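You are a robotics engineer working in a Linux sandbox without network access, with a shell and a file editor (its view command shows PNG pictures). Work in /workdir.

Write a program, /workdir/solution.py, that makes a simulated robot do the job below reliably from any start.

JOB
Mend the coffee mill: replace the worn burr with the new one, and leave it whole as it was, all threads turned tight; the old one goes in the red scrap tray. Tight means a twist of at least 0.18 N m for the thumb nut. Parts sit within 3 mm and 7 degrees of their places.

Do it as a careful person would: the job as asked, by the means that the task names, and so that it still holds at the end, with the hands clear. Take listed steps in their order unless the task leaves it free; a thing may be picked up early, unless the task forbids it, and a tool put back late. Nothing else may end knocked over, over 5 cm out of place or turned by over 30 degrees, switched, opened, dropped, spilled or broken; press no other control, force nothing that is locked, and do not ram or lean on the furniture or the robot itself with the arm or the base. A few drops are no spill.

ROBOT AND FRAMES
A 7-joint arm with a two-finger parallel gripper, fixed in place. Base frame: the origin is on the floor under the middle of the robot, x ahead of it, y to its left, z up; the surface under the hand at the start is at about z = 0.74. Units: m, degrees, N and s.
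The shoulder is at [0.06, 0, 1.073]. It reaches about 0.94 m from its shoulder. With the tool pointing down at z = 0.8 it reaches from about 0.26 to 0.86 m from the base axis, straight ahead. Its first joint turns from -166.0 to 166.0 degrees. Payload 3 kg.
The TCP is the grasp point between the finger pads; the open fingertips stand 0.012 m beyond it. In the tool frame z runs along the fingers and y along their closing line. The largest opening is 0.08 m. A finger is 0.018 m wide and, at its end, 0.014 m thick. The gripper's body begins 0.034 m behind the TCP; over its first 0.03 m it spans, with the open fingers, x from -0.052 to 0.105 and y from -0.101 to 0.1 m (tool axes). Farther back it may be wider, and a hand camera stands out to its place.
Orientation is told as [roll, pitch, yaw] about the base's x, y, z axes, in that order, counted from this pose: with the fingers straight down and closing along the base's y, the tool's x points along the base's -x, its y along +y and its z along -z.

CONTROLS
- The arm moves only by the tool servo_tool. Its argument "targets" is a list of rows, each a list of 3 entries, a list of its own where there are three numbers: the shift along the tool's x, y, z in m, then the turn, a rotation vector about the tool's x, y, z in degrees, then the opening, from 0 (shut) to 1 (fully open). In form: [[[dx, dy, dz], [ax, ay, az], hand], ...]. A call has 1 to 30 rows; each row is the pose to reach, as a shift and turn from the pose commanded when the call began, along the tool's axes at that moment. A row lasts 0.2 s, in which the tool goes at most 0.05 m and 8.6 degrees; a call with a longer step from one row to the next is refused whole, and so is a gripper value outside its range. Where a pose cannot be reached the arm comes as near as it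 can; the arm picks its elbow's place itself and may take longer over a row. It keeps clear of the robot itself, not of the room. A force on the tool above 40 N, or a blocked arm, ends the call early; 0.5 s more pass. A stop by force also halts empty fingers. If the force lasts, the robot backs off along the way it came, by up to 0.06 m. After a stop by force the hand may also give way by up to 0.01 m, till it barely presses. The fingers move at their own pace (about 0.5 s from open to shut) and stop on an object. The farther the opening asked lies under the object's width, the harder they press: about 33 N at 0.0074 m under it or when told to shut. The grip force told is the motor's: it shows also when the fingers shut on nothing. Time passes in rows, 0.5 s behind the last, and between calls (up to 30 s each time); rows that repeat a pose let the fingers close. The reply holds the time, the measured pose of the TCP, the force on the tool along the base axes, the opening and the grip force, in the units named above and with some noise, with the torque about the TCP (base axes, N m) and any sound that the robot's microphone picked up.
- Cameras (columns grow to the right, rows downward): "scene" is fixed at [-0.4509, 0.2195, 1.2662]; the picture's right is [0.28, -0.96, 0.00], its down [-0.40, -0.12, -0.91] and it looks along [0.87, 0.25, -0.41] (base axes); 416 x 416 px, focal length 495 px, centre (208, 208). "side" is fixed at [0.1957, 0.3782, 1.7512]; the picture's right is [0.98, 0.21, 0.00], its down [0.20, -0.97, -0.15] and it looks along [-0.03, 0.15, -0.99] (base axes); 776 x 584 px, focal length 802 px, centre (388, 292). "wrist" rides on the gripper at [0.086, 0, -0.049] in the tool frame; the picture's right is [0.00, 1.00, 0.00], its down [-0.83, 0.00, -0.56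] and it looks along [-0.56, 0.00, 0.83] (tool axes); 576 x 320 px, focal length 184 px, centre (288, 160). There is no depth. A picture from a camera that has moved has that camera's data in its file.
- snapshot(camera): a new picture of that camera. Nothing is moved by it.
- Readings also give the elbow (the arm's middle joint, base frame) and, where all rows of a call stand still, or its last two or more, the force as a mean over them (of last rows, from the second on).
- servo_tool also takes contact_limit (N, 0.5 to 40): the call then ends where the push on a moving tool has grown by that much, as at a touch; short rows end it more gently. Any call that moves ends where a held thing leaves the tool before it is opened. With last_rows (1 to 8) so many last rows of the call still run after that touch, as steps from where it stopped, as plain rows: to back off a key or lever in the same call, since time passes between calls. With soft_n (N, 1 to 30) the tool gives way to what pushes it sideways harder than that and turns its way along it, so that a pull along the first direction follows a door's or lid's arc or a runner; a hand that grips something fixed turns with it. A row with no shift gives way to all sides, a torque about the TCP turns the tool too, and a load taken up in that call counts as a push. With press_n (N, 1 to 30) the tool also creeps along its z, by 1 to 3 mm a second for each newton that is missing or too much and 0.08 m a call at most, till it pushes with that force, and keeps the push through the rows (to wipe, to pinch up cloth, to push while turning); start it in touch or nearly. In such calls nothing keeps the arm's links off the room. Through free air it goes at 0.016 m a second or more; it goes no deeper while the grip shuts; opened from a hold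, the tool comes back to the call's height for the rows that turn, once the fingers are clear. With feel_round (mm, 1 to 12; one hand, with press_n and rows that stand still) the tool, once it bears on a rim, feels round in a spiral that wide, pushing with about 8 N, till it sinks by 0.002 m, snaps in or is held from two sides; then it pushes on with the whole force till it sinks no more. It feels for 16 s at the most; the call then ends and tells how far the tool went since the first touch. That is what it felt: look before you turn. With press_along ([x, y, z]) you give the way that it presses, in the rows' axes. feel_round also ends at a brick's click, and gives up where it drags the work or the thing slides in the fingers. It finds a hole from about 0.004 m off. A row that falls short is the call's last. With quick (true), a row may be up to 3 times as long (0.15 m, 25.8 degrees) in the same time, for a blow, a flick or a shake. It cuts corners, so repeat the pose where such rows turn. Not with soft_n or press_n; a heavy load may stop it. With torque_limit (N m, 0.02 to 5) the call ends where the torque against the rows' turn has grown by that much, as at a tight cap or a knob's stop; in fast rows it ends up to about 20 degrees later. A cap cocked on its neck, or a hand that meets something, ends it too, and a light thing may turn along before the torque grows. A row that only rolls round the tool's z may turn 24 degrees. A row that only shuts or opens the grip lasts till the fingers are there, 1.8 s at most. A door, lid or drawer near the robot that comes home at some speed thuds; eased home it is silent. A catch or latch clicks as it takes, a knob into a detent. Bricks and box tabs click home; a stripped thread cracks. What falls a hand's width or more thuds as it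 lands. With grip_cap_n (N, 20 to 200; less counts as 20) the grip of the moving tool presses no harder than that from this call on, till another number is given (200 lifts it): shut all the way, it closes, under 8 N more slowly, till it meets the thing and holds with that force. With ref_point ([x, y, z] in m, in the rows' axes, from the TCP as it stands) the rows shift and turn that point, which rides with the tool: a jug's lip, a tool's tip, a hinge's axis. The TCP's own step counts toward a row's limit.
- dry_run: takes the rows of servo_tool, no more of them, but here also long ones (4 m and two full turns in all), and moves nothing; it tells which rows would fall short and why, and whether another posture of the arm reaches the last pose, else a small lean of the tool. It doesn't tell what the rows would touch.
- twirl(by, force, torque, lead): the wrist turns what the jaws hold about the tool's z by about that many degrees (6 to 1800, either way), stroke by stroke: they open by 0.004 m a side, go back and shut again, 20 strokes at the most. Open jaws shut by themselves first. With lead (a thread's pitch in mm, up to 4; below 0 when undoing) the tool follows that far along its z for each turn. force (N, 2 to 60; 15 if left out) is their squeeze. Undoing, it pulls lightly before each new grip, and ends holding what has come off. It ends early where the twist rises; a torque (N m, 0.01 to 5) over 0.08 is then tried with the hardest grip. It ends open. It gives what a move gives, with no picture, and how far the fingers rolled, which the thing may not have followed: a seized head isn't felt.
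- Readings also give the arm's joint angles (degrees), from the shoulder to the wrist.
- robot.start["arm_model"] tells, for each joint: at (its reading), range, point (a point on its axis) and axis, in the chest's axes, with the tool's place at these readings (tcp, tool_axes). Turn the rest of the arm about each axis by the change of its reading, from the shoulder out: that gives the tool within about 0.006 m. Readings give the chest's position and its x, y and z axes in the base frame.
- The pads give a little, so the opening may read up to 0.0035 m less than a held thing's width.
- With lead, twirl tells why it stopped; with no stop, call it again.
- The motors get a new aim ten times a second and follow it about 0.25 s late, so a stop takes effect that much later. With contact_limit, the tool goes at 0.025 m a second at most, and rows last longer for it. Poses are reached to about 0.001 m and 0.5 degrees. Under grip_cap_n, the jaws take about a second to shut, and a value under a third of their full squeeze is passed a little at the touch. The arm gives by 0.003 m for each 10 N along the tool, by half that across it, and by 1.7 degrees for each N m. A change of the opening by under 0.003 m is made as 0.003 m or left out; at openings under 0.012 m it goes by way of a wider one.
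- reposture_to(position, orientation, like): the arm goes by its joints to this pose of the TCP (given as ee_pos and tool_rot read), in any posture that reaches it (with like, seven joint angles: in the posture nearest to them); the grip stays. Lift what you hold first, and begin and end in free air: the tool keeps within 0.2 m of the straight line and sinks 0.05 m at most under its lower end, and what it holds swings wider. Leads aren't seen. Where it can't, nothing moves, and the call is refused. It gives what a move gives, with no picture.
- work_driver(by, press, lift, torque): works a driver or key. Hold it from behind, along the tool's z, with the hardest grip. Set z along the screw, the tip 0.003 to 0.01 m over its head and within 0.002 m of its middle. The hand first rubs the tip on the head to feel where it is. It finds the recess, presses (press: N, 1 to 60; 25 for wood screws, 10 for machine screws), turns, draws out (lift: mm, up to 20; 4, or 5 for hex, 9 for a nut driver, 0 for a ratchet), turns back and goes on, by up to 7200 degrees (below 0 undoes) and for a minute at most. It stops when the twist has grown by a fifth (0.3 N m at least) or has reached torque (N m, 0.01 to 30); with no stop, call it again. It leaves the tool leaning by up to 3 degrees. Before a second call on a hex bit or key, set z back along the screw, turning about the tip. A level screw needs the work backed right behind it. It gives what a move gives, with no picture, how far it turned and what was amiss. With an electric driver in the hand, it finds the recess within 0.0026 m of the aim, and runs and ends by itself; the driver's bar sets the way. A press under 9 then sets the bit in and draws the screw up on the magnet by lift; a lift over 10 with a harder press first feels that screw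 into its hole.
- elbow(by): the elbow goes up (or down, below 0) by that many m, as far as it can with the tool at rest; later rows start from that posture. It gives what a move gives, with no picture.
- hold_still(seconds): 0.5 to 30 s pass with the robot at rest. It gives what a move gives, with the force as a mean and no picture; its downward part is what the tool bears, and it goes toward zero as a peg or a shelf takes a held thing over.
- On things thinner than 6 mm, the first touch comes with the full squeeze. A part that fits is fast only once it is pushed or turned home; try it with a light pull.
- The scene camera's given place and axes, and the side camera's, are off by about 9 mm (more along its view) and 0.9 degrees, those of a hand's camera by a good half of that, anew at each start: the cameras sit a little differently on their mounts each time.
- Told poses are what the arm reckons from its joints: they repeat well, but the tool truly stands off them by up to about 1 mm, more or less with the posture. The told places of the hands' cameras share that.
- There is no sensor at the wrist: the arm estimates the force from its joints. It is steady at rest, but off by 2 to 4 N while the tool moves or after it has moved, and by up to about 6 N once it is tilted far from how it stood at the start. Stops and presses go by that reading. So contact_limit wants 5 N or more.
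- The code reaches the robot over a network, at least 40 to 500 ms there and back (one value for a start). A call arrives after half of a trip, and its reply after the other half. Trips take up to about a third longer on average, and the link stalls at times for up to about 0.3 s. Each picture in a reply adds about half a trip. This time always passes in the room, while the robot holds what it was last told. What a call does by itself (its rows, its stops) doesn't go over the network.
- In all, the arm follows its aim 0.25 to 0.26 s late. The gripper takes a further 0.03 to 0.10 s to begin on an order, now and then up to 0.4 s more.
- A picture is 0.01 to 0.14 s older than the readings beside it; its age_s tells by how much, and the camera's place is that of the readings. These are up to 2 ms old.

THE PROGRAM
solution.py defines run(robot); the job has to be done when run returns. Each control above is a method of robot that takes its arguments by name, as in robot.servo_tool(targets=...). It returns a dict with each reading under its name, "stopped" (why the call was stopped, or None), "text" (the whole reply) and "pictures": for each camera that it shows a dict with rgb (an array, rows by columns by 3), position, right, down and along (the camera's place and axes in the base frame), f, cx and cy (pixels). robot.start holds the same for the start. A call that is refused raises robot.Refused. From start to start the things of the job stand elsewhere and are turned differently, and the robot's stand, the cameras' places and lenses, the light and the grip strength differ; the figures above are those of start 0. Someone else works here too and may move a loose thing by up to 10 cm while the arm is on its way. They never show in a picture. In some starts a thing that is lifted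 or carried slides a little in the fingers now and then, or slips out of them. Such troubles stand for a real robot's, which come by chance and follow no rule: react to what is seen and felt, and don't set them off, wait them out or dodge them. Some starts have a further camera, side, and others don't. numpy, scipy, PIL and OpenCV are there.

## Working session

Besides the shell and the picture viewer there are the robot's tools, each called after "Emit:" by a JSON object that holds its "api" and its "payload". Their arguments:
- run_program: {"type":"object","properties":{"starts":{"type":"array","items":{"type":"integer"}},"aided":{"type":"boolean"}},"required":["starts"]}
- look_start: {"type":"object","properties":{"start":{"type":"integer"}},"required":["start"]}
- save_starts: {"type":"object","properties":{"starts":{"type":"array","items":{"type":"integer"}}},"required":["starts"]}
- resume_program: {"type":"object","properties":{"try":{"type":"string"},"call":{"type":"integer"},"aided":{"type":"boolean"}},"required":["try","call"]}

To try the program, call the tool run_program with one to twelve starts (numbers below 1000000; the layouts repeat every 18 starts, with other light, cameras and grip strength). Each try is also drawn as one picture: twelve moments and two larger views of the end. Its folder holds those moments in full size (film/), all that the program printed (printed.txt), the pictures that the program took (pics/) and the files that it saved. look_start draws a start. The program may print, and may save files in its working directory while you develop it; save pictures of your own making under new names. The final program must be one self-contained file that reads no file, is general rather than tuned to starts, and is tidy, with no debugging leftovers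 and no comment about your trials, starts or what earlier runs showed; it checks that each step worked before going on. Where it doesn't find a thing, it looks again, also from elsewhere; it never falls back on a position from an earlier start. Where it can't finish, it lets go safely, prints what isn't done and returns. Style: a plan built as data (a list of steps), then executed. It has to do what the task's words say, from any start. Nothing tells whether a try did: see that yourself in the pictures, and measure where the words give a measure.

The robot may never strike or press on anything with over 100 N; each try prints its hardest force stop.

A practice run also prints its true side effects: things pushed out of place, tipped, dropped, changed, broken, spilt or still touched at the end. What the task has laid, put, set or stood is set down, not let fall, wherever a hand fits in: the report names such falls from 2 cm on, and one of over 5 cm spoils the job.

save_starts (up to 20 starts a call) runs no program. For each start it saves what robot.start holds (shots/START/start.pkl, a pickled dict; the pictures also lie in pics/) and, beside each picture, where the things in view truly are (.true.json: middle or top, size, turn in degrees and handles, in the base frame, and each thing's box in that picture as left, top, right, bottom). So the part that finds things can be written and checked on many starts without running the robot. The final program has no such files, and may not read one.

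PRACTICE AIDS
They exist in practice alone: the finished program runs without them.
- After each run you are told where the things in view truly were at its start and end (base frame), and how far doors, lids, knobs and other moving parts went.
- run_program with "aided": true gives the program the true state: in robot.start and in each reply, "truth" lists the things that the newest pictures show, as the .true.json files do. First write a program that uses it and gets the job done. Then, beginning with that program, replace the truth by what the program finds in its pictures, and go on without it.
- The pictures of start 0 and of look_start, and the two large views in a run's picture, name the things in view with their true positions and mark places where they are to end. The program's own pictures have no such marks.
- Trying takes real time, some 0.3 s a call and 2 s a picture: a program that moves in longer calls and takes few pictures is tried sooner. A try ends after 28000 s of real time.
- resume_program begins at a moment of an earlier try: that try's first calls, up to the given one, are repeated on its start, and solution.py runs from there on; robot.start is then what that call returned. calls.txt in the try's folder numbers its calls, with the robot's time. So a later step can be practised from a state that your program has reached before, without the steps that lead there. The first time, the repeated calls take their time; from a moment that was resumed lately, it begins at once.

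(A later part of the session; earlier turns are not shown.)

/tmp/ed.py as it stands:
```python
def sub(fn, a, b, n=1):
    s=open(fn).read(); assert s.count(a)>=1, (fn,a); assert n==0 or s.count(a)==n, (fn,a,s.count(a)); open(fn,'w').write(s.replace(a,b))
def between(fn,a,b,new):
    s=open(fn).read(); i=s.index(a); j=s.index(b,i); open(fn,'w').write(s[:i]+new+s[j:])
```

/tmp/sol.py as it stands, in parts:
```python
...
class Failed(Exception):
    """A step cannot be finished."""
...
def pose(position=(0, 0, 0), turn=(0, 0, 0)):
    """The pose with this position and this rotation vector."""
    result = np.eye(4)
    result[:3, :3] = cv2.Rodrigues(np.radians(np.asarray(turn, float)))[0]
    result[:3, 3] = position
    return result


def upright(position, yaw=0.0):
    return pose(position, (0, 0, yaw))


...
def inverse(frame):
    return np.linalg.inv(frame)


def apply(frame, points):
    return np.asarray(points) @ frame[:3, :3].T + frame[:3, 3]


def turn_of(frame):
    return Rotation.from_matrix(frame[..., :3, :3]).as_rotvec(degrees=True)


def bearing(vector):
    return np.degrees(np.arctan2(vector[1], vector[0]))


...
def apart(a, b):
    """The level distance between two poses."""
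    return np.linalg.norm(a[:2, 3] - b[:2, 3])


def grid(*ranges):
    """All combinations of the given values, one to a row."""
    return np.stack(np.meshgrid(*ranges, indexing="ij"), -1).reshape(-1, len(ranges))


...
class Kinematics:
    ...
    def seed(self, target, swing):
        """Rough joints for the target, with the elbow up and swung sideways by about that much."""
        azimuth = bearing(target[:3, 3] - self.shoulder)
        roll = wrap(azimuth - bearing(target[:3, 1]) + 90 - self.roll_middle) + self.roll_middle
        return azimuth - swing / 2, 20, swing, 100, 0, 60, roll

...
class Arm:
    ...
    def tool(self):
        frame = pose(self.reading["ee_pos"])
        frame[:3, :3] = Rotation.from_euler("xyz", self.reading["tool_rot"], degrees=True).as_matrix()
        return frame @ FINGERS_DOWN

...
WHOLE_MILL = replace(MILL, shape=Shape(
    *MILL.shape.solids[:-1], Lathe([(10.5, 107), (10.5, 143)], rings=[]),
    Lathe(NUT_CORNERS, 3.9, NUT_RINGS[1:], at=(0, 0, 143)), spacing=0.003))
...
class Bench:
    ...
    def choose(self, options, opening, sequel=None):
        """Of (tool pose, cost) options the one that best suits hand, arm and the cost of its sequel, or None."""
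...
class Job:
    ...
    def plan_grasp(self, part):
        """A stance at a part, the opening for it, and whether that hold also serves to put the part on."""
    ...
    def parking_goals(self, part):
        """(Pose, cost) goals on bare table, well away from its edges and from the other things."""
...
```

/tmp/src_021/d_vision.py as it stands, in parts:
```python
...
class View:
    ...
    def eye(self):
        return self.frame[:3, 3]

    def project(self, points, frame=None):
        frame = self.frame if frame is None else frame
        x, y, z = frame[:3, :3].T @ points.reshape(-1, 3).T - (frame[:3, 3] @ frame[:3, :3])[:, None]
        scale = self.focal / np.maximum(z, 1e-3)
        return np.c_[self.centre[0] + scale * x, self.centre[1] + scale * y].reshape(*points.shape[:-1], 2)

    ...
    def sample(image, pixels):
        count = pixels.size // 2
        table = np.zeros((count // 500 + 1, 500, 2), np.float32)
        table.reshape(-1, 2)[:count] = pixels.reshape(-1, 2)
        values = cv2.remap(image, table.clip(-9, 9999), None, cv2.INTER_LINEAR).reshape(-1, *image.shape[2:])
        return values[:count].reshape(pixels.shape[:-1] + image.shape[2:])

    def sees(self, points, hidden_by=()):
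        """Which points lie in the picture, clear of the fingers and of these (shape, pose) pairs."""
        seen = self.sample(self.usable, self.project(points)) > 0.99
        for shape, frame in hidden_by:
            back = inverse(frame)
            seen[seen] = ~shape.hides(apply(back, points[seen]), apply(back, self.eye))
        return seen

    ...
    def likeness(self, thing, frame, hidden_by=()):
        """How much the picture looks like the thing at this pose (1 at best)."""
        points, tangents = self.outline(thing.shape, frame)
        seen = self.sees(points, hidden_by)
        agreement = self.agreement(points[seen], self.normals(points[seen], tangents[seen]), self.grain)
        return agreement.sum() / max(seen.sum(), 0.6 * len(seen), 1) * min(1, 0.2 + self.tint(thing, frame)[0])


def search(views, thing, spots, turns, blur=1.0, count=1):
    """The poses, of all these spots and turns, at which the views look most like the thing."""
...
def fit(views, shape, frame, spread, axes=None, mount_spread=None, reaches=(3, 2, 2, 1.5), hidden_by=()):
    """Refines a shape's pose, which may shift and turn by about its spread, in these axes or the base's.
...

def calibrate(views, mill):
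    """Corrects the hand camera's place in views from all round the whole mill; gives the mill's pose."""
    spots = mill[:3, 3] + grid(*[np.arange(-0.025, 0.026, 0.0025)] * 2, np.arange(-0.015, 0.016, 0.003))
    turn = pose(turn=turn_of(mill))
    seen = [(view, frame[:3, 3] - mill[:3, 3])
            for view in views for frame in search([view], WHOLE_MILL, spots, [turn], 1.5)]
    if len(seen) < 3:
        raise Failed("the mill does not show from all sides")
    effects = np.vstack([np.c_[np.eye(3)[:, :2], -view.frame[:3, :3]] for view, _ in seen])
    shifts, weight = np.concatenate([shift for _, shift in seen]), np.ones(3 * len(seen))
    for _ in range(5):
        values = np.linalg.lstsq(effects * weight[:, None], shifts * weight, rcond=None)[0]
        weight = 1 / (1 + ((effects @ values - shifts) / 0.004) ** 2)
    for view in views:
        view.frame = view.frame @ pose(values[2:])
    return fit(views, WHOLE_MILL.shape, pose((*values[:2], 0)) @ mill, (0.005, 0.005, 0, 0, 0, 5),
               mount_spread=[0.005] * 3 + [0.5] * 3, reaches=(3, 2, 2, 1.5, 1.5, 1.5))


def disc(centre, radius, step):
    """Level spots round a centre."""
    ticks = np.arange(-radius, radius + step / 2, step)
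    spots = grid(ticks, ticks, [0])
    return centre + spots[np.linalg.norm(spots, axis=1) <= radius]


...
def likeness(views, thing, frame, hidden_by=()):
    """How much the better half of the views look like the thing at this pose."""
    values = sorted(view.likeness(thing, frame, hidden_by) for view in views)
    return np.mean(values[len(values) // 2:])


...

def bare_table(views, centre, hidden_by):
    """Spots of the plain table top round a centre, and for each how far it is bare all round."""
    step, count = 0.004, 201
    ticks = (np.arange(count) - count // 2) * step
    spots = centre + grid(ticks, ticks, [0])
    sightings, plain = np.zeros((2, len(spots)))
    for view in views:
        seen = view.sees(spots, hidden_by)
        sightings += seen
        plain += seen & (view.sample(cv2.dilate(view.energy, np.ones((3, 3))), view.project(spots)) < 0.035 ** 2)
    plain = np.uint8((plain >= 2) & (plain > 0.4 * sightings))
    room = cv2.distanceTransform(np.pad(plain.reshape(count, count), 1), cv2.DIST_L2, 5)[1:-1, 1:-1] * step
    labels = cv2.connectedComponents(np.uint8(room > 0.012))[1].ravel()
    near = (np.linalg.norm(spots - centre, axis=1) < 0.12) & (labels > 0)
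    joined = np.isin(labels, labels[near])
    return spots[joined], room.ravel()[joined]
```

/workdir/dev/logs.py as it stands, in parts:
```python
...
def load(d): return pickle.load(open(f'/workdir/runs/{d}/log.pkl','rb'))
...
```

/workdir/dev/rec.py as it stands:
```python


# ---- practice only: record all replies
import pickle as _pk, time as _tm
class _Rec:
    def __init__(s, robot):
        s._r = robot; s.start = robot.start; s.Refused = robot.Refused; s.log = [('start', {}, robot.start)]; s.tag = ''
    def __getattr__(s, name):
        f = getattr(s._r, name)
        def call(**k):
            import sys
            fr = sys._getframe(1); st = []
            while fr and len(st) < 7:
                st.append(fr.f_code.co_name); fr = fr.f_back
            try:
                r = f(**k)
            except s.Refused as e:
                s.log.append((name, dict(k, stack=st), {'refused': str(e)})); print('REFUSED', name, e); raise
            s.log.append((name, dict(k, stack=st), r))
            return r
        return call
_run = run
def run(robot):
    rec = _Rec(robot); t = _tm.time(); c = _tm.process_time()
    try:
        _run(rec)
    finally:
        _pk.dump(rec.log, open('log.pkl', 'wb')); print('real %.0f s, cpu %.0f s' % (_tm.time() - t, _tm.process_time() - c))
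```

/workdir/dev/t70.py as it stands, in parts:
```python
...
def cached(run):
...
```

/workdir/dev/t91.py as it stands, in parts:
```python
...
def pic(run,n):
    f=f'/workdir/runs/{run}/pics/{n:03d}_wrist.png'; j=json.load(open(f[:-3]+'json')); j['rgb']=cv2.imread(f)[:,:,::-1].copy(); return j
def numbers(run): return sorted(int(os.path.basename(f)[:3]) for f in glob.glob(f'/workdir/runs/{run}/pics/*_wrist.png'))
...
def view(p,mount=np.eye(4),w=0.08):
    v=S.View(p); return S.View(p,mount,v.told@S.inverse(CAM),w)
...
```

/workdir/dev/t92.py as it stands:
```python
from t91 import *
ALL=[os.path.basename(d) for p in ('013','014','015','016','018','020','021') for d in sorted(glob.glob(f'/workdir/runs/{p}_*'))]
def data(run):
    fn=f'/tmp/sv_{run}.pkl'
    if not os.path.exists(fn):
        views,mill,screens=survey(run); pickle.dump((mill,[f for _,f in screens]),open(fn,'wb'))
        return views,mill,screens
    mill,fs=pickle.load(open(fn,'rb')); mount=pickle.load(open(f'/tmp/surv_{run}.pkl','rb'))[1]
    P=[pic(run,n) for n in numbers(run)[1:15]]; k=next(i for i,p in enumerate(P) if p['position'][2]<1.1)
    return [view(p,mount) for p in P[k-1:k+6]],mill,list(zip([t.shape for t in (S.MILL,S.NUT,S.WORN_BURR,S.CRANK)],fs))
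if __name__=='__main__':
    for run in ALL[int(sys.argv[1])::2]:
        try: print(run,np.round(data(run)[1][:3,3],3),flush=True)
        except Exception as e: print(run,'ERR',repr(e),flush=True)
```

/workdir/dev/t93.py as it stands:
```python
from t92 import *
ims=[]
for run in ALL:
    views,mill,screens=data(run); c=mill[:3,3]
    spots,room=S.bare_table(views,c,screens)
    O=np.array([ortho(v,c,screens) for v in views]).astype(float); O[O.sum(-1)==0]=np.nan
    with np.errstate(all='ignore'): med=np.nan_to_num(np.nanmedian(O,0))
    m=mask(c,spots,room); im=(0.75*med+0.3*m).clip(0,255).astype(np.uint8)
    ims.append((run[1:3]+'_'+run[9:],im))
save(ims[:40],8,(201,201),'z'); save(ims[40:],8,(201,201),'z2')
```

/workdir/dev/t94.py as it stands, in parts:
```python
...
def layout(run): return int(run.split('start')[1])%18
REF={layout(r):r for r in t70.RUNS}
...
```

```bash
cd /workdir/src; cat > /tmp/e2.py <<'EOF'
import sys; sys.path.insert(0,'/tmp')
from ed import *
sub('d_vision.py','''    return fit(views, WHOLE_MILL.shape, pose((*values[:2], 0)) @ mill, (0.005, 0.005, 0, 0, 0, 5),
               mount_spread=[0.005] * 3 + [0.5] * 3, reaches=(3, 2, 2, 1.5, 1.5, 1.5))
''','''    turns = [upright((0, 0, 0), yaw) for yaw in range(0, WHOLE_MILL.symmetry, 3)]
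    turned = search(views, WHOLE_MILL, mill[None, :3, 3] + (*values[:2], 0), turns, 2)
    return fit(views, WHOLE_MILL.shape, (turned + [mill])[0], (0.005, 0.005, 0, 0, 0, 5),
               mount_spread=[0.005] * 3 + [0.5] * 3, reaches=(3, 2, 2, 1.5, 1.5, 1.5))
''')
s=open('d_vision.py').read(); i=s.index('def bare_table')
s=s[:i]+'''def bare_table(views, centre, hidden_by):
    """Spots of the plain table top round a centre, and for each how far it is bare all round.

    A spot is plain if enough of the views show little more there than their grain; tall things spoil the others.
    """
    step, count = 0.004, 201
    ticks = (np.arange(count) - count // 2) * step
    spots = centre + grid(ticks, ticks, [0])
    distance = np.linalg.norm(spots - centre, axis=1)
    seen = np.array([view.sees(spots, hidden_by) for view in views])
    slopes = np.sqrt([view.sample(cv2.dilate(view.energy, np.ones((3, 3))), view.project(spots)) for view in views])
    rank = np.maximum(2 * seen.sum(0) // 5, 1)
    slope = np.sort(np.where(seen, slopes, np.inf), 0)[rank, np.arange(len(spots))]
    plain = np.uint8(slope < 0.014 + 1.4 * np.percentile(slope[(distance < 0.2) & (slope < np.inf)], 25))
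    room = cv2.distanceTransform(np.pad(plain.reshape(count, count), 1), cv2.DIST_L2, 5)[1:-1, 1:-1] * step
    labels = cv2.connectedComponents(np.uint8(room > 0.012))[1].ravel()
    joined = np.isin(labels, labels[(distance < 0.12) & (labels > 0)])
    return spots[joined], room.ravel()[joined]
'''
open('d_vision.py','w').write(s)
EOF
python /tmp/e2.py; cd ../dev; export OMP_NUM_THREADS=1; cat > t97.py <<'EOF'
from t92 import *
for run in ALL[int(sys.argv[1])::2]:
    P=[pic(run,n) for n in numbers(run)[1:15]]; k=next(i for i,p in enumerate(P) if p['position'][2]<1.1)
    views=[view(p) for p in P[k:k+6]]; old=data(run)[1]
    wrong=(int(run.split('start')[1])*17)%90
    mill=S.pose((.004,-.003,0))@old@S.upright((0,0,0),wrong)
    mill=S.calibrate(views,mill); mill=S.calibrate(views,mill)
    print(run,'wrong',wrong,'d %.2f mm'%(1e3*S.apart(mill,old)),'yaw %.1f'%((S.bearing(mill[:3,0])+22.5)%45-22.5),'like %.2f'%S.likeness(views,S.WHOLE_MILL,mill),flush=True)
EOF
(timeout 550 python t97.py 0 > /tmp/o0 2>&1 &) ; timeout 550 python t97.py 1 > /tmp/o1 2>&1; sleep 8; sort /tmp/o0 /tmp/o1 | awk '{print $1,$3,$5,$8,$10}' | column -c 200; python -W ignore t93.py
```

```text
bash: column: command not found
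```

View /workdir/dev/z2.png

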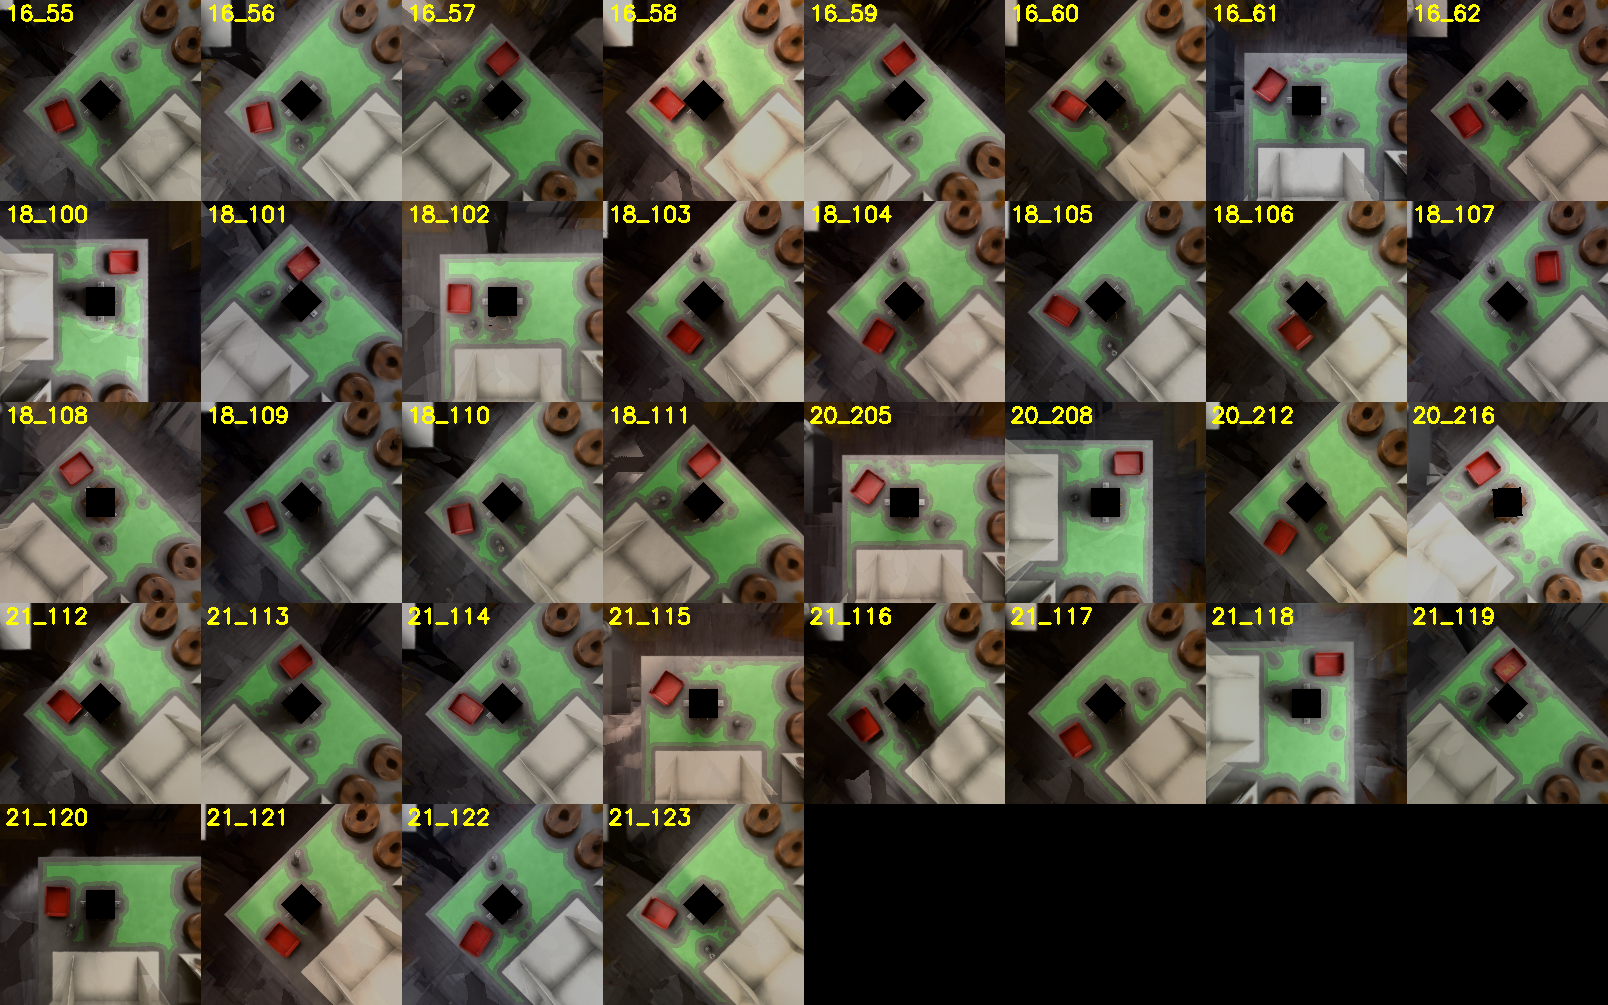

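```bash
cd /workdir/src; sort /tmp/o0 /tmp/o1 | awk '{printf "%s:%s/%s/%s  ", $1,$5,$8,$10}'; echo; cat > /tmp/e3.py <<'EOF'
import sys; sys.path.insert(0,'/tmp')
from ed import *
s=open('d_vision.py').read(); i=s.index('def bare_table')
s=s[:i]+'''def patches_with(mask, seeds):
    """Those connected patches of a mask that hold a seed."""
    labels = cv2.connectedComponents(np.uint8(mask))[1]
    return np.isin(labels, labels[mask & seeds])


def bare_table(views, centre, hidden_by):
    """Spots of the plain table top round a centre, and for each how far it is bare all round.

    An edge counts if most of the views show it; a faint one only where it goes on from a clear one.
    """
    step, count = 0.004, 201
    ticks = (np.arange(count) - count // 2) * step
    spots = centre + grid(ticks, ticks, [0])
    energies = np.sort([np.where(view.sees(spots, hidden_by),
                                 view.sample(cv2.dilate(view.energy, np.ones((3, 3))), view.project(spots)), np.inf)
                        for view in views], 0)
    rank = np.maximum(2 * np.isfinite(energies).sum(0) // 5, 1)
    slope = np.sqrt(energies[rank, np.arange(len(spots))]).reshape(count, count)
    distance = np.hypot(ticks, ticks[:, None])
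    noise = np.percentile(slope[(distance < 0.2) & np.isfinite(slope)], 25)
    plain = ~patches_with(slope > 0.014 + 1.4 * noise, slope > 0.035)
    room = cv2.distanceTransform(np.pad(np.uint8(plain), 1), cv2.DIST_L2, 5)[1:-1, 1:-1] * step
    joined = patches_with(room > 0.012, distance < 0.12)
    return spots[joined.ravel()], room[joined]
'''
open('d_vision.py','w').write(s)
EOF
python /tmp/e3.py; cd ../dev; export OMP_NUM_THREADS=1; cat > t98.py <<'EOF'
from t94 import *
def stage(job,part,goals):
    b=job.bench
    st,op,ok=job.plan_grasp(part); b.hold=S.inverse(st.tool)@job.places.pop(part); b.load=part
    job.arm.reading=dict(job.arm.reading,grip_width=part.width)
    s=b.choose([(g@S.inverse(b.hold),c) for g,c in goals()],op)
    b.load=None
    if not s: return part.name[:4]+' NOGOAL'
    job.places[part]=s.tool@b.hold
    return s.cost
for run in ALL[int(sys.argv[1])::2]:
    views,mill,screens=data(run); c=mill[:3,3]
    job=t70.cached(REF[layout(run)]); b=job.bench
    b.bare,b.room=S.bare_table(views,c,screens)
    for p in (S.NUT,S.CRANK,S.WORN_BURR): job.places[p]=b.seats[p]
    L=job.places[S.LEAFLET]; loc=S.apply(S.inverse(L),b.bare)
    out=[stage(job,p,lambda:job.parking_goals(p)) for p in (S.NUT,S.CRANK)]
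    pts=np.vstack([S.apply(S.inverse(L)@job.places[p],p.shape.cloud) for p in (S.NUT,S.CRANK)])
    print(run[1:3]+'_'+run[9:],'ext %.2f %.2f'%(loc[:,0].min(),loc[:,1].min()),'area',(b.room>.03).sum(),np.round(out,3) if not any(isinstance(o,str) for o in out) else out,'edge %.3f'%min(pts[:,0].min()+.475,pts[:,1].min()+.268),flush=True)
EOF
(timeout 550 python t98.py 0 > /tmp/o0 2>&1 &) ; timeout 550 python t98.py 1 > /tmp/o1 2>&1; sleep 8; sort /tmp/o0 /tmp/o1 | paste - -; python -W ignore t93.py
```

```text
013_start18:11.53/8.6/0.20  013_start19:0.01/0.3/0.72  013_start20:0.01/0.4/0.71  013_start21:0.01/-0.2/0.70  013_start22:0.01/-0.6/0.71  013_start23:0.00/-0.3/0.72  013_start24:1.10/-0.2/0.67  013_start25:0.00/0.4/0.73  013_start26:0.01/0.2/0.73  013_start27:0.00/0.2/0.75  013_start28:0.00/-0.1/0.69  013_start29:0.00/0.0/0.70  014_start30:0.00/0.2/0.77  014_start31:0.01/0.5/0.71  014_start32:0.00/0.1/0.74  014_start33:0.00/-0.2/0.70  014_start34:0.00/0.5/0.77  014_start35:0.00/0.2/0.71  014_start36:0.18/-0.3/0.67  014_start37:0.00/-0.5/0.73  014_start38:0.01/0.2/0.70  014_start39:0.00/-0.1/0.74  014_start40:0.01/0.4/0.70  014_start41:0.00/-0.4/0.76  015_start36:8.56/-0.4/0.67  015_start42:0.00/0.0/0.73  015_start43:0.00/-0.0/0.75  015_start44:0.00/-0.1/0.75  015_start45:0.00/-0.5/0.75  015_start46:0.00/-0.3/0.71  015_start47:0.07/-0.5/0.68  015_start48:0.00/0.4/0.73  015_start49:0.01/-0.1/0.67  015_start50:0.00/0.1/0.73  015_start51:0.00/0.3/0.74  015_start52:0.00/-0.2/0.71  016_start42:0.00/0.1/0.73  016_start49:0.00/-0.1/0.66  016_start53:0.00/0.3/0.72  016_start54:0.08/-0.1/0.63  016_start55:0.00/-0.1/0.73  016_start56:0.00/0.7/0.75  016_start57:0.01/0.7/0.74  016_start58:0.01/0.5/0.70  016_start59:0.00/-0.3/0.71  016_start60:0.02/0.3/0.70  016_start61:0.00/-0.3/0.75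  016_start62:0.01/-0.2/0.76  018_start100:0.00/0.2/0.66  018_start101:0.00/0.0/0.68  018_start102:0.01/0.3/0.72  018_start103:0.00/-0.0/0.69  018_start104:1.23/0.0/0.65  018_start105:0.01/0.4/0.72  018_start106:0.03/-0.1/0.64  018_start107:0.01/-0.3/0.71  018_start108:0.07/-0.0/0.67  018_start109:0.01/-0.4/0.71  018_start110:0.00/-0.3/0.69  018_start111:0.01/-0.5/0.70  020_start205:0.00/0.0/0.72  020_start208:0.00/-0.1/0.67  020_start212:0.00/-0.5/0.70  020_start216:0.05/-0.1/0.68  021_start112:0.05/0.3/0.71  021_start113:0.00/0.3/0.68  021_start114:0.00/0.1/0.75  021_start115:0.01/0.2/0.72  021_start116:0.01/0.2/0.72  021_start117:0.00/-0.5/0.70  021_start118:0.00/0.5/0.69  021_start119:0.00/-0.3/0.76  021_start120:0.00/0.1/0.73  021_start121:0.00/-0.4/0.68  021_start122:0.00/-0.5/0.75  021_start123:0.00/0.2/0.73  
13_18 ext -0.46 -0.25 area 4235 [0.041 0.056] edge 0.078	13_19 ext -0.46 -0.25 area 3524 [0.06  0.059] edge 0.069
13_20 ext -0.46 -0.26 area 4765 [0.006 0.02 ] edge 0.191	13_21 ext -0.46 -0.25 area 5140 [0.011 0.039] edge 0.091
13_22 ext -0.46 -0.26 area 4898 [0.005 0.02 ] edge 0.189	13_23 ext -0.46 -0.25 area 4605 [0.021 0.043] edge 0.107
13_24 ext -0.46 -0.26 area 4599 [0.012 0.041] edge 0.179	13_25 ext -0.45 -0.25 area 4184 [0.026 0.034] edge 0.125
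13_26 ext -0.46 -0.25 area 5226 [0.005 0.012] edge 0.162	13_27 ext -0.46 -0.25 area 5092 [0.015 0.044] edge 0.122
13_28 ext -0.46 -0.24 area 4962 [0.05  0.048] edge 0.091	13_29 ext -0.46 -0.25 area 4722 [0.049 0.074] edge 0.058
14_30 ext -0.46 -0.25 area 5373 [0.006 0.015] edge 0.129	14_31 ext -0.45 -0.25 area 5094 [0.02  0.044] edge 0.144
14_32 ext -0.46 -0.25 area 5179 [0.011 0.038] edge 0.091	14_33 ext -0.46 -0.26 area 4562 [0.015 0.044] edge 0.076
14_34 ext -0.46 -0.25 area 5147 [0.023 0.042] edge 0.084	14_35 ext -0.46 -0.25 area 4575 [0.037 0.04 ] edge 0.032
14_36 ext -0.46 -0.25 area 3855 [0.04  0.058] edge 0.109	14_37 ext -0.46 -0.25 area 3644 [0.058 0.067] edge 0.059
14_38 ext -0.46 -0.25 area 4964 [0.004 0.023] edge 0.191	14_39 ext -0.46 -0.26 area 5245 [0.011 0.038] edge 0.094
14_40 ext -0.46 -0.25 area 4893 [0.004 0.014] edge 0.134	14_41 ext -0.46 -0.25 area 5214 [0.022 0.041] edge 0.123
15_36 ext -0.45 -0.26 area 3878 [0.039 0.056] edge 0.077	15_42 ext -0.46 -0.25 area 5085 [0.009 0.041] edge 0.176
15_43 ext -0.45 -0.25 area 4348 [0.027 0.03 ] edge 0.131	15_44 ext -0.46 -0.25 area 4689 [0.005 0.011] edge 0.165
15_45 ext -0.46 -0.25 area 4679 [0.016 0.044] edge 0.066	15_46 ext -0.46 -0.25 area 4847 [0.049 0.052] edge 0.102
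15_47 ext -0.46 -0.25 area 4994 [0.039 0.077] edge 0.043	15_48 ext -0.46 -0.25 area 5211 [0.004 0.019] edge 0.188
15_49 ext -0.46 -0.25 area 4826 [0.02  0.048] edge 0.032	15_50 ext -0.46 -0.25 area 5308 [0.013 0.035] edge 0.108
15_51 ext -0.46 -0.25 area 5074 [0.015 0.048] edge 0.153	15_52 ext -0.46 -0.25 area 5196 [0.024 0.043] edge 0.085
16_42 ext -0.46 -0.25 area 5007 [0.01  0.041] edge 0.176	16_49 ext -0.46 -0.25 area 4821 [0.02  0.045] edge 0.088
16_53 ext -0.46 -0.25 area 4423 [0.038 0.043] edge 0.096	16_54 ext -0.46 -0.25 area 4452 [0.037 0.053] edge 0.102
16_55 ext -0.46 -0.25 area 4305 [0.055 0.066] edge 0.067	16_56 ext -0.46 -0.25 area 4949 [0.006 0.017] edge 0.161
16_57 ext -0.46 -0.25 area 5233 [0.011 0.037] edge 0.092	16_58 ext -0.46 -0.25 area 4953 [0.005 0.017] edge 0.165
16_59 ext -0.46 -0.25 area 4713 [0.022 0.043] edge 0.091	16_60 ext -0.46 -0.25 area 4747 [0.011 0.04 ] edge 0.176
16_61 ext -0.46 -0.25 area 4398 [0.026 0.032] edge 0.125	16_62 ext -0.46 -0.25 area 5177 [0.004 0.01 ] edge 0.177
18_100 ext -0.46 -0.25 area 4933 [0.043 0.052] edge 0.101	18_101 ext -0.46 -0.25 area 4786 [0.038 0.073] edge 0.067
18_102 ext -0.46 -0.25 area 5068 [0.001 0.016] edge 0.166	18_103 ext -0.46 -0.25 area 4855 [0.018 0.045] edge 0.146
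18_104 ext -0.46 -0.26 area 5116 [0.01  0.038] edge 0.088	18_105 ext -0.46 -0.25 area 5169 [0.017 0.038] edge 0.143
18_106 ext -0.46 -0.26 area 5327 [0.025 0.041] edge 0.084	18_107 ext -0.46 -0.26 area 4371 [0.037 0.046] edge 0.074
18_108 ext -0.46 -0.25 area 4612 [0.037 0.052] edge 0.166	18_109 ext -0.46 -0.26 area 4204 [0.055 0.066] edge 0.059
18_110 ext -0.46 -0.25 area 4786 [0.006 0.02 ] edge 0.188	18_111 ext -0.46 -0.26 area 5177 [0.012 0.037] edge 0.095
20_205 ext -0.46 -0.25 area 4777 [0.027 0.031] edge 0.121	20_208 ext -0.46 -0.25 area 5054 [0.048 0.055] edge 0.081
20_212 ext -0.46 -0.25 area 4630 [0.011 0.039] edge 0.105	20_216 ext -0.46 -0.25 area 4064 [0.037 0.053] edge 0.097
21_112 ext -0.46 -0.25 area 4886 [0.006 0.02 ] edge 0.188	21_113 ext -0.46 -0.25 area 4853 [0.021 0.043] edge 0.090
21_114 ext -0.46 -0.26 area 4961 [0.013 0.04 ] edge 0.177	21_115 ext -0.46 -0.25 area 4510 [0.028 0.035] edge 0.137
21_116 ext -0.46 -0.25 area 4478 [0.002 0.013] edge 0.162	21_117 ext -0.46 -0.25 area 4671 [0.016 0.046] edge 0.086
21_118 ext -0.46 -0.41 area 5172 [0.007 0.043] edge -0.048	21_119 ext -0.46 -0.25 area 4750 [0.053 0.058] edge 0.065
21_120 ext -0.46 -0.25 area 4958 [0.006 0.014] edge 0.177	21_121 ext -0.46 -0.25 area 4759 [0.019 0.043] edge 0.146
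21_122 ext -0.46 -0.25 area 5068 [0.01  0.038] edge 0.090	21_123 ext -0.46 -0.25 area 4954 [0.016 0.037] edge 0.106
```

```bash
cd /workdir/dev; export OMP_NUM_THREADS=1; cat > t99.py <<'EOF'
from t92 import *
_s=S.search
def se(views,thing,spots,turns,*a,**k):
    r=_s(views,thing,spots,turns,*a,**k)
    if len(views)==1: print(r and np.round(1e3*(views[0].frame[:3,:3].T@(r[0]-old)[:3,3])).astype(int),r and round(S.bearing(r[0][:3,0])),end=' ')
    else: print('yaw',r and S.bearing(r[0][:3,0]).round(),r and np.round(1e3*(r[0]-old)[:2,3],1))
    return r
S.search=se
for run in ('013_start18','013_start24','018_start104'):
  for wrong in (0,(int(run.split('start')[1])*17)%90):
    P=[pic(run,n) for n in numbers(run)[1:15]]; k=next(i for i,p in enumerate(P) if p['position'][2]<1.1)
    views=[view(p) for p in P[k:k+6]]; old=data(run)[1]
    mill=S.pose((.004,-.003,0))@old@S.upright((0,0,0),wrong); print(run,wrong,old[:2,3])
    for _ in range(2):
        t=time.time(); mill=S.calibrate(views,mill); m=S.inverse(views[0].told)@views[0].frame
        print('  ->',np.round(1e3*(mill-old)[:2,3],2),'yaw %.1f'%S.bearing(mill[:3,0]),'like %.2f'%S.likeness(views,S.WHOLE_MILL,mill),np.round(1e3*m[:3,3],1),np.round(S.turn_of(m),2),'%.1fs'%(time.time()-t),flush=True)
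EOF
python -W ignore t99.py
```

```text
013_start18 0 [0.21135025 0.60777612]
[-8  1  1] 45 [-8 -1  3] 45 [-7  1 -3] 45 [-8  1 -3] 45 [-8  6 18] 45 [-7  1  0] 45 yaw 45.0 [0.4 0.5]
  -> [-0.01  0.03] yaw 45.0 like 0.65 [ 5.5 -1.7  1.7] [-0.11  0.49  0.31] 3.0s
[ 0 -1  6] 45 [ 0 -2  2] 45 [0 0 0] 45 [0 0 0] 45 [ 0  5 18] 45 [0 0 0] 45 yaw 45.0 [0.3 0.1]
  -> [0.01 0.  ] yaw 45.1 like 0.65 [ 5.3 -1.8  1.7] [-0.13  0.55  0.29] 2.7s
013_start18 36 [0.21135025 0.60777612]
[-8  1 -3] 81 [-12 -26 -11] 81 [-8  2  1] 81 [-8  5 11] 81 [-11 -20 -24] 81 [-7  2 -2] 81 yaw 75.0 [ 10.5 -12.2]
  -> [ 10.89 -12.28] yaw 74.5 like 0.18 [8.1 7.4 8. ] [-0.38  0.05  0.03] 2.8s
[3 9 6] 75 [ -1 -16  -3] 75 [1 9 6] 75 [ 2 10  7] 75 [ -1  -5 -18] 75 [ 1 11  8] 75 yaw 54.0 [ 6.7 -9.3]
  -> [ 6.43 -9.57] yaw 53.6 like 0.20 [11.4  3.9  4.6] [-0.82  0.18  0.13] 2.3s
013_start24 0 [0.38288458 0.56554309]
[-6 -5  8] 47 [-4 -3  5] 47 [-4 -4  8] 47 [-2 -3  5] 47 [-4 -3  5] 47 [-3 -3  5] 47 yaw 45.0 [ 0.1 -0.3]
  -> [-0.11 -0.16] yaw 46.0 like 0.66 [ 4.   1.7 -5.7] [-0.57 -0.07 -0.01] 2.8s
[0 0 0] 46 [0 0 0] 46 [0 0 0] 46 [0 0 0] 46 [0 0 0] 46 [0 0 0] 46 yaw 45.0 [-0.1 -0.2]
  -> [-0.55 -0.55] yaw 45.0 like 0.67 [ 4.5  1.3 -5. ] [-0.66 -0.24 -0.14] 2.8s
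013_start24 48 [0.38288458 0.56554309]
[-4 -4  1] 95 [-3 -3 -2] 95 [-4 -3  6] 95 [-2 -3  5] 95 [-4 -3  2] 95 [-3 -3  5] 95 yaw 45.0 [-0.3 -0.8]
  -> [-0.61 -0.67] yaw 44.9 like 0.66 [ 3.2  1.3 -4.3] [-0.47  0.12  0.08] 3.0s
[-1  0  0] 45 [1 0 0] 45 [ 0 -1  3] 45 [0 1 0] 45 [1 0 0] 45 [ 0 -1  0] 45 yaw 45.0 [-0.6 -0.7]
  -> [-0.73 -0.82] yaw 44.8 like 0.67 [ 3.1  0.8 -4.3] [-0.55  0.15  0.1 ] 2.8s
018_start104 0 [0.45256151 0.56593097]
[-3 -2  3] 46 [-2 -2  6] 46 [-2 -2  2] 46 [-2 -1  3] 46 [-2 -2  6] 46 [-1  0  7] 46 yaw 45.0 [0.3 0.6]
  -> [1.18 0.9 ] yaw 44.9 like 0.63 [ 2.2  1.8 -5.9] [-0.16 -0.02  0.02] 3.0s
[ 0  0 -3] 45 [-1  1  0] 45 [ 0  0 -3] 45 [-1  1 -3] 45 [-1  0 -3] 45 [ 1  3 -2] 45 yaw 45.0 [0.7 0.6]
  -> [1.22 0.91] yaw 44.9 like 0.63 [ 2.4  2.  -5.9] [-0.13 -0.06  0.03] 2.8s
018_start104 58 [0.45256151 0.56593097]
[-1 -1 10] 104 [-1 -2  2] 104 [-2 -2  2] 104 [-2 -1  3] 104 [-1 -2  2] 104 [-3 -3  5] 104 yaw 45.0 [ 0.2 -0.7]
  -> [-0.73 -0.9 ] yaw 45.1 like 0.66 [ 3.3  2.1 -4.2] [ 0.03 -0.24 -0.18] 2.8s
[-1  0  0] 45 [ 1 -1  0] 45 [ 0 -1  3] 45 [1 1 0] 45 [ 1 -1  0] 45 [1 2 1] 45 yaw 45.0 [-0.3 -0.6]
  -> [-0.79 -0.94] yaw 45.0 like 0.65 [ 3.2  2.1 -4.5] [ 0.   -0.21 -0.16] 2.6s
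```

```bash
cd /workdir/src; cat > /tmp/e4.py <<'EOF'
import sys; sys.path.insert(0,'/tmp')
from ed import *
between('d_vision.py','def calibrate','def disc','''def calibrate(views, mill):
    """Corrects the hand camera's place in views from all round the whole mill; gives the mill's pose."""
    spots = mill[:3, 3] + grid(*[np.arange(-0.025, 0.026, 0.0025)] * 2, np.arange(-0.015, 0.016, 0.003))
    turns = [pose(turn=turn_of(mill)) @ upright((0, 0, 0), yaw) for yaw in range(0, WHOLE_MILL.symmetry, 3)]
    seen = [(view, frame[:3, 3] - mill[:3, 3])
            for view in views for frame in search([view], WHOLE_MILL, spots, turns[::5], 1.5)]
    if len(seen) < 3:
        raise Failed("the mill does not show from all sides")
    effects = np.vstack([np.c_[np.eye(3)[:, :2], -view.frame[:3, :3]] for view, _ in seen])
    shifts, weight = np.concatenate([shift for _, shift in seen]), np.ones(3 * len(seen))
    for _ in range(5):
        values = np.linalg.lstsq(effects * weight[:, None], shifts * weight, rcond=None)[0]
        weight = 1 / (1 + ((effects @ values - shifts) / 0.004) ** 2)
    for view in views:
        view.frame = view.frame @ pose(values[2:])
    turned = search(views, WHOLE_MILL, mill[None, :3, 3] + (*values[:2], 0), turns, 2)
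    return fit(views, WHOLE_MILL.shape, (turned + [mill])[0], (0.005, 0.005, 0, 0, 0, 5),
               mount_spread=[0.005] * 3 + [0.5] * 3, reaches=(3, 2, 2, 1.5, 1.5, 1.5))


''')
sub('d_vision.py','''    plain = ~patches_with(slope > 0.014 + 1.4 * noise, slope > 0.035)
''','''    faint = np.uint8(slope > 0.014 + 1.4 * noise)
    plain = 1 - faint * patches_with(cv2.dilate(faint, np.ones((7, 7))) > 0, slope > 0.035)
''')
sub('d_vision.py','np.pad(np.uint8(plain), 1)','np.pad(plain, 1)')
EOF
python /tmp/e4.py; cd ../dev; export OMP_NUM_THREADS=1; cat > t100.py <<'EOF'
from t94 import *
# how the fine fit depends on where it starts
TRUE={l:np.median([pickle.load(open(f'/tmp/surv_{r}.pkl','rb'))[0][:3,3] for r in ALL if layout(r)==l],0) for l in range(18)}
def like(views,mill): return S.likeness(views,S.WHOLE_MILL,mill),np.mean([v.likeness(S.WHOLE_MILL,mill) for v in views])
if __name__=='__main__':
  rng=np.random.default_rng(0)
  for run in sys.argv[1:]:
    views,old,_=data(run); views=views[1:]; frames=[v.frame for v in views]; print(run,np.round(1e3*(old[:3,3]-TRUE[layout(run)]),1),np.round(like(views,old),3))
    starts=[(rng.normal(size=2)*.0007,rng.normal(size=3)*.0012) for _ in range(6)]
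    for reaches in ((3,2,2,1.5,1.5,1.5),(5,4,3,3,2,2,1.5,1.5),(3,3,3,3,2,2,1.5,1.5)):
        out=[]
        for a,b in starts:
            for v,f in zip(views,frames): v.frame=f@S.pose(b)
            m=S.fit(views,S.WHOLE_MILL.shape,S.pose((*a,0))@old,(0.005,0.005,0,0,0,5),mount_spread=[0.005]*3+[0.5]*3,reaches=reaches)
            out.append('%.1f/%.3f'%(1e3*np.linalg.norm(m[:3,3]-TRUE[layout(run)]),like(views,m)[1]))
        print('  ',reaches,*out,flush=True)
EOF
(python -W ignore t100.py 018_start104 021_start112 > /tmp/o0 2>&1 &); python -W ignore t100.py 013_start24 018_start106; sleep 3; cat /tmp/o0; python - <<'EOF'
from t100 import *
print([(r[1:3]+'_'+r[9:],round(1e3*float(np.linalg.norm(pickle.load(open(f'/tmp/surv_{r}.pkl','rb'))[0][:3,3]-TRUE[layout(r)])),1)) for r in ALL])
EOF
```

```text
013_start24 [ 0.6 -0.3  0. ] [0.657 0.605]
   (3, 2, 2, 1.5, 1.5, 1.5) 0.7/0.606 2.0/0.575 0.7/0.572 0.9/0.615 0.7/0.605 0.7/0.607
   (5, 4, 3, 3, 2, 2, 1.5, 1.5) 0.7/0.607 2.0/0.572 1.9/0.577 0.7/0.608 2.0/0.574 0.7/0.608
   (3, 3, 3, 3, 2, 2, 1.5, 1.5) 0.7/0.608 2.0/0.572 0.9/0.601 1.0/0.614 0.7/0.608 0.7/0.607
018_start106 [-1.3  0.5  0. ] [0.641 0.592]
   (3, 2, 2, 1.5, 1.5, 1.5) 1.5/0.591 1.4/0.593 1.4/0.594 2.6/0.502 1.5/0.591 1.2/0.593
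   (5, 4, 3, 3, 2, 2, 1.5, 1.5) 1.4/0.593 1.4/0.587 1.5/0.584 1.5/0.581 1.4/0.593 1.4/0.587
   (3, 3, 3, 3, 2, 2, 1.5, 1.5) 1.5/0.592 1.3/0.592 1.3/0.590 1.5/0.583 1.4/0.592 1.2/0.593
018_start104 [-0.2  0.   0. ] [0.658 0.622]
   (3, 2, 2, 1.5, 1.5, 1.5) 0.2/0.620 1.0/0.604 0.4/0.578 1.3/0.632 0.2/0.619 1.0/0.636
   (5, 4, 3, 3, 2, 2, 1.5, 1.5) 0.0/0.619 1.4/0.597 1.3/0.595 0.2/0.620 1.4/0.594 0.1/0.624
   (3, 3, 3, 3, 2, 2, 1.5, 1.5) 0.2/0.620 1.3/0.595 0.6/0.621 1.3/0.633 0.2/0.620 0.2/0.623
021_start112 [ 0.7  0.4 -0. ] [0.708 0.653]
   (3, 2, 2, 1.5, 1.5, 1.5) 0.8/0.653 0.8/0.652 0.8/0.651 2.0/0.578 0.8/0.653 0.7/0.655
   (5, 4, 3, 3, 2, 2, 1.5, 1.5) 0.8/0.653 0.8/0.653 0.8/0.653 0.8/0.652 0.8/0.653 0.8/0.654
   (3, 3, 3, 3, 2, 2, 1.5, 1.5) 0.8/0.653 0.8/0.653 0.8/0.653 0.8/0.650 0.8/0.653 0.8/0.654
[('13_18', 1.3), ('13_19', 0.4), ('13_20', 1.3), ('13_21', 0.5), ('13_22', 0.9), ('13_23', 0.9), ('13_24', 0.7), ('13_25', 0.9), ('13_26', 0.1), ('13_27', 1.1), ('13_28', 1.2), ('13_29', 0.3), ('14_30', 0.8), ('14_31', 1.2), ('14_32', 0.3), ('14_33', 0.8), ('14_34', 0.2), ('14_35', 1.3), ('14_36', 0.4), ('14_37', 0.3), ('14_38', 0.3), ('14_39', 0.7), ('14_40', 0.1), ('14_41', 0.4), ('15_36', 8.5), ('15_42', 0.3), ('15_43', 0.6), ('15_44', 0.7), ('15_45', 1.1), ('15_46', 0.2), ('15_47', 0.0), ('15_48', 1.1), ('15_49', 0.0), ('15_50', 0.1), ('15_51', 0.7), ('15_52', 0.2), ('16_42', 0.3), ('16_49', 0.1), ('16_53', 0.0), ('16_54', 0.1), ('16_55', 0.8), ('16_56', 1.0), ('16_57', 0.6), ('16_58', 0.1), ('16_59', 0.8), ('16_60', 0.0), ('16_61', 0.7), ('16_62', 0.9), ('18_100', 0.7), ('18_101', 0.7), ('18_102', 0.6), ('18_103', 1.0), ('18_104', 0.2), ('18_105', 1.6), ('18_106', 1.5), ('18_107', 0.6), ('18_108', 0.4), ('18_109', 1.2), ('18_110', 0.1), ('18_111', 0.5), ('20_205', 0.4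), ('20_208', 1.3), ('20_212', 0.5), ('20_216', 0.2), ('21_112', 0.8), ('21_113', 0.7), ('21_114', 0.5), ('21_115', 1.5), ('21_116', 0.5), ('21_117', 0.6), ('21_118', 0.5), ('21_119', 0.0), ('21_120', 0.9), ('21_121', 0.4), ('21_122', 1.2), ('21_123', 0.6)]
```

```bash
cd /workdir; cat /tmp/src_021/*.py dev/trace.py dev/rec.py > solution.py
```

```text
(no output)
```

Emit:
{"api": "run_program", "payload": {"starts": [112], "aided": true}}

```text
start 112: the program ran to its end; ended at 626 s after 279 calls; force stops 0; side effects: none; picture: runs/022_start112/film.png
truly, at the start (base frame, m): new burr middle [0.215, 0.482, 0.762], turned -161.0 degrees; mill crank middle [0.416, 0.504, 0.882], turned 15.0 degrees; thumb nut middle [0.382, 0.495, 0.89], turned -45.0 degrees; worn burr middle [0.382, 0.495, 0.844], turned -45.0 degrees; scrap top [0.389, 0.358, 0.744], turned 46.0 degrees; red scrap tray middle [0.389, 0.358, 0.75], turned 46.0 degrees
truly, at the end (base frame, m): new burr middle [0.382, 0.495, 0.844], turned -58.0 degrees; mill crank middle [0.416, 0.504, 0.881], turned 15.0 degrees; thumb nut middle [-0.005, 0.848, 0.753], turned -180.0 degrees; worn burr middle [0.378, 0.341, 0.766], turned -87.0 degrees; scrap top [0.389, 0.358, 0.744], turned 46.0 degrees; tower ring middle [0.173, 0.845, 0.75], turned -45.0 degrees; tower ring middle [0.05, 0.721, 0.75], turned -45.0 degrees; small carafe middle [0.071, 0.94, 0.776], turned -45.0 degrees; coffee tower leaflet middle [0.222, 1.07, 0.873], turned -45.0 degrees; amber coffee chamber middle [-0.019, 0.878, 0.773], turned -55.0 degrees; drip funnel middle [-0.071, 0.799, 0.748], turned -45.0 degrees; fermenting jar leaflet middle [0.57, 0.712, 0.873], turned 135.0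 degrees
0.865]
  on spindle worn burr 1.0 
  carry stance 0.003 sw0 lean0 [0.377 0.34  0.787]
  hold moved [0.9 0.3 5.5] [-0.2 -3.   0. ]
  spot scrap tray [(0.58, 0), (0.25, 0), (0.13, 0)] (0.3938 0.3636 0.7403 t0 y47) 
  short 2.7 (goal tilt 0)

# put_on new burr 262.3   plan_grasp stance 0.000 sw0 lean0 [0.215 0.481 0.783]
  spot new burr [(0.68, 0), (0.23, 0), (0.21, 0)] (0.2155 0.4824 0.7403 t0 y0) 
  carry stance 0.020 sw0 lean-0 [0.382 0.496 0.865]
  hold moved [0.1 0.3 0.5] [-0.2 -0.2  0. ]
  short -0.6 (goal tilt 0)
  on spindle new burr 0.6 

# put_on crank 294.8   plan_grasp stance 0.009 sw0 lean-0 [0.262 0.619 0.755]
  spot crank [(0.38, 0), (0.28, 0), (0.27, 0)] (0.2632 0.6198 0.7403 t0 y179) 
  hold moved [ 0.2  0.1 -0. ] [ 0.   1.1 -0.3]
  short 25.8 (goal tilt 0)
  felt z0.1417  it sank and bears again, or is held from 
  on spindle crank -0.5 -0.7

# put_on thumb nut 338.7   plan_grasp stance 0.000 sw0 lean-0 [0.314 0.651 0.755]
  spot thumb nut [(0.85, 0), (0.09, 0), (0.08, 0)] (0.3149 0.6523 0.7403 t0 y-0) 
  carry stance 0.000 sw0 lean-0 [0.382 0.495 0.905]
The thumb nut slipped out of the fingers.
  SLIP thumb nut at 0.067 from mill, z 0.165 clock 357.7 TRUE c[0.075, 0.806, 0.753] t89 y-161.0
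  lying thumb nut [(0.3, 90), (0.3, 90), (0.25, 90)] (0.4382 0.5779 0.7529 t90 y102)
  examine thumb nut [(0.17, 93), (0.11, 180), (0.02, 0)] NO TRUE c[-0.005, 0.848, 0.753] t90 y-180.0
  lying thumb nut [(0.22, 90), (0.16, 0), (0.15, 180)] (0.3443 0.4759 0.7529 t90 y35)
  lying thumb nut [(0.13, 90), (0.09, 0), (0.07, 90)] (0.3681 0.4509 0.7529 t90 y51)
  lying thumb nut [(0.21, 90), (0.14, 90), (0.13, 90)] (0.4515 0.5068 0.7529 t90 y-130)
  lying thumb nut [(0.33, 90), (0.32, 90), (0.3, 90)] (0.4177 0.5674 0.7529 t90 y-78)
  lying thumb nut [(0.25, 90), (0.18, 180), (0.17, 90)] (0.4196 0.5583 0.7529 t90 y-71)
  lying thumb nut [(0.38, 90), (0.36, 90), (0.33, 0)] (-0.0073 0.8422 0.7529 t90 y-94)
  lying thumb nut [(0.23, 180), (0.2, 0), (0.19, 90)] (0.0631 0.6729 0.7553 t180 y-180)
  lying thumb nut [(0.26, 90), (0.17, 90), (0.15, 90)] (0.8020 0.5382 0.7529 t90 y148)
  lying thumb nut [(0.39, 90), (0.36, 90), (0.35, 90)] (0.2450 0.8839 0.7529 t90 y27)
  examine thumb nut [(0.35, 90), (0.32, 90), (0.32, 90)] NO TRUE c[-0.005, 0.848, 0.753] t90 y-180.0
Stopped, as the thumb nut is nowhere to be seen. Not done: put the thumb nut on; run the thumb nut down; tighten the thumb nut; check the mill; check the scrap tray.

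# withdraw 607.3 real 1157 s, cpu 164 s
```

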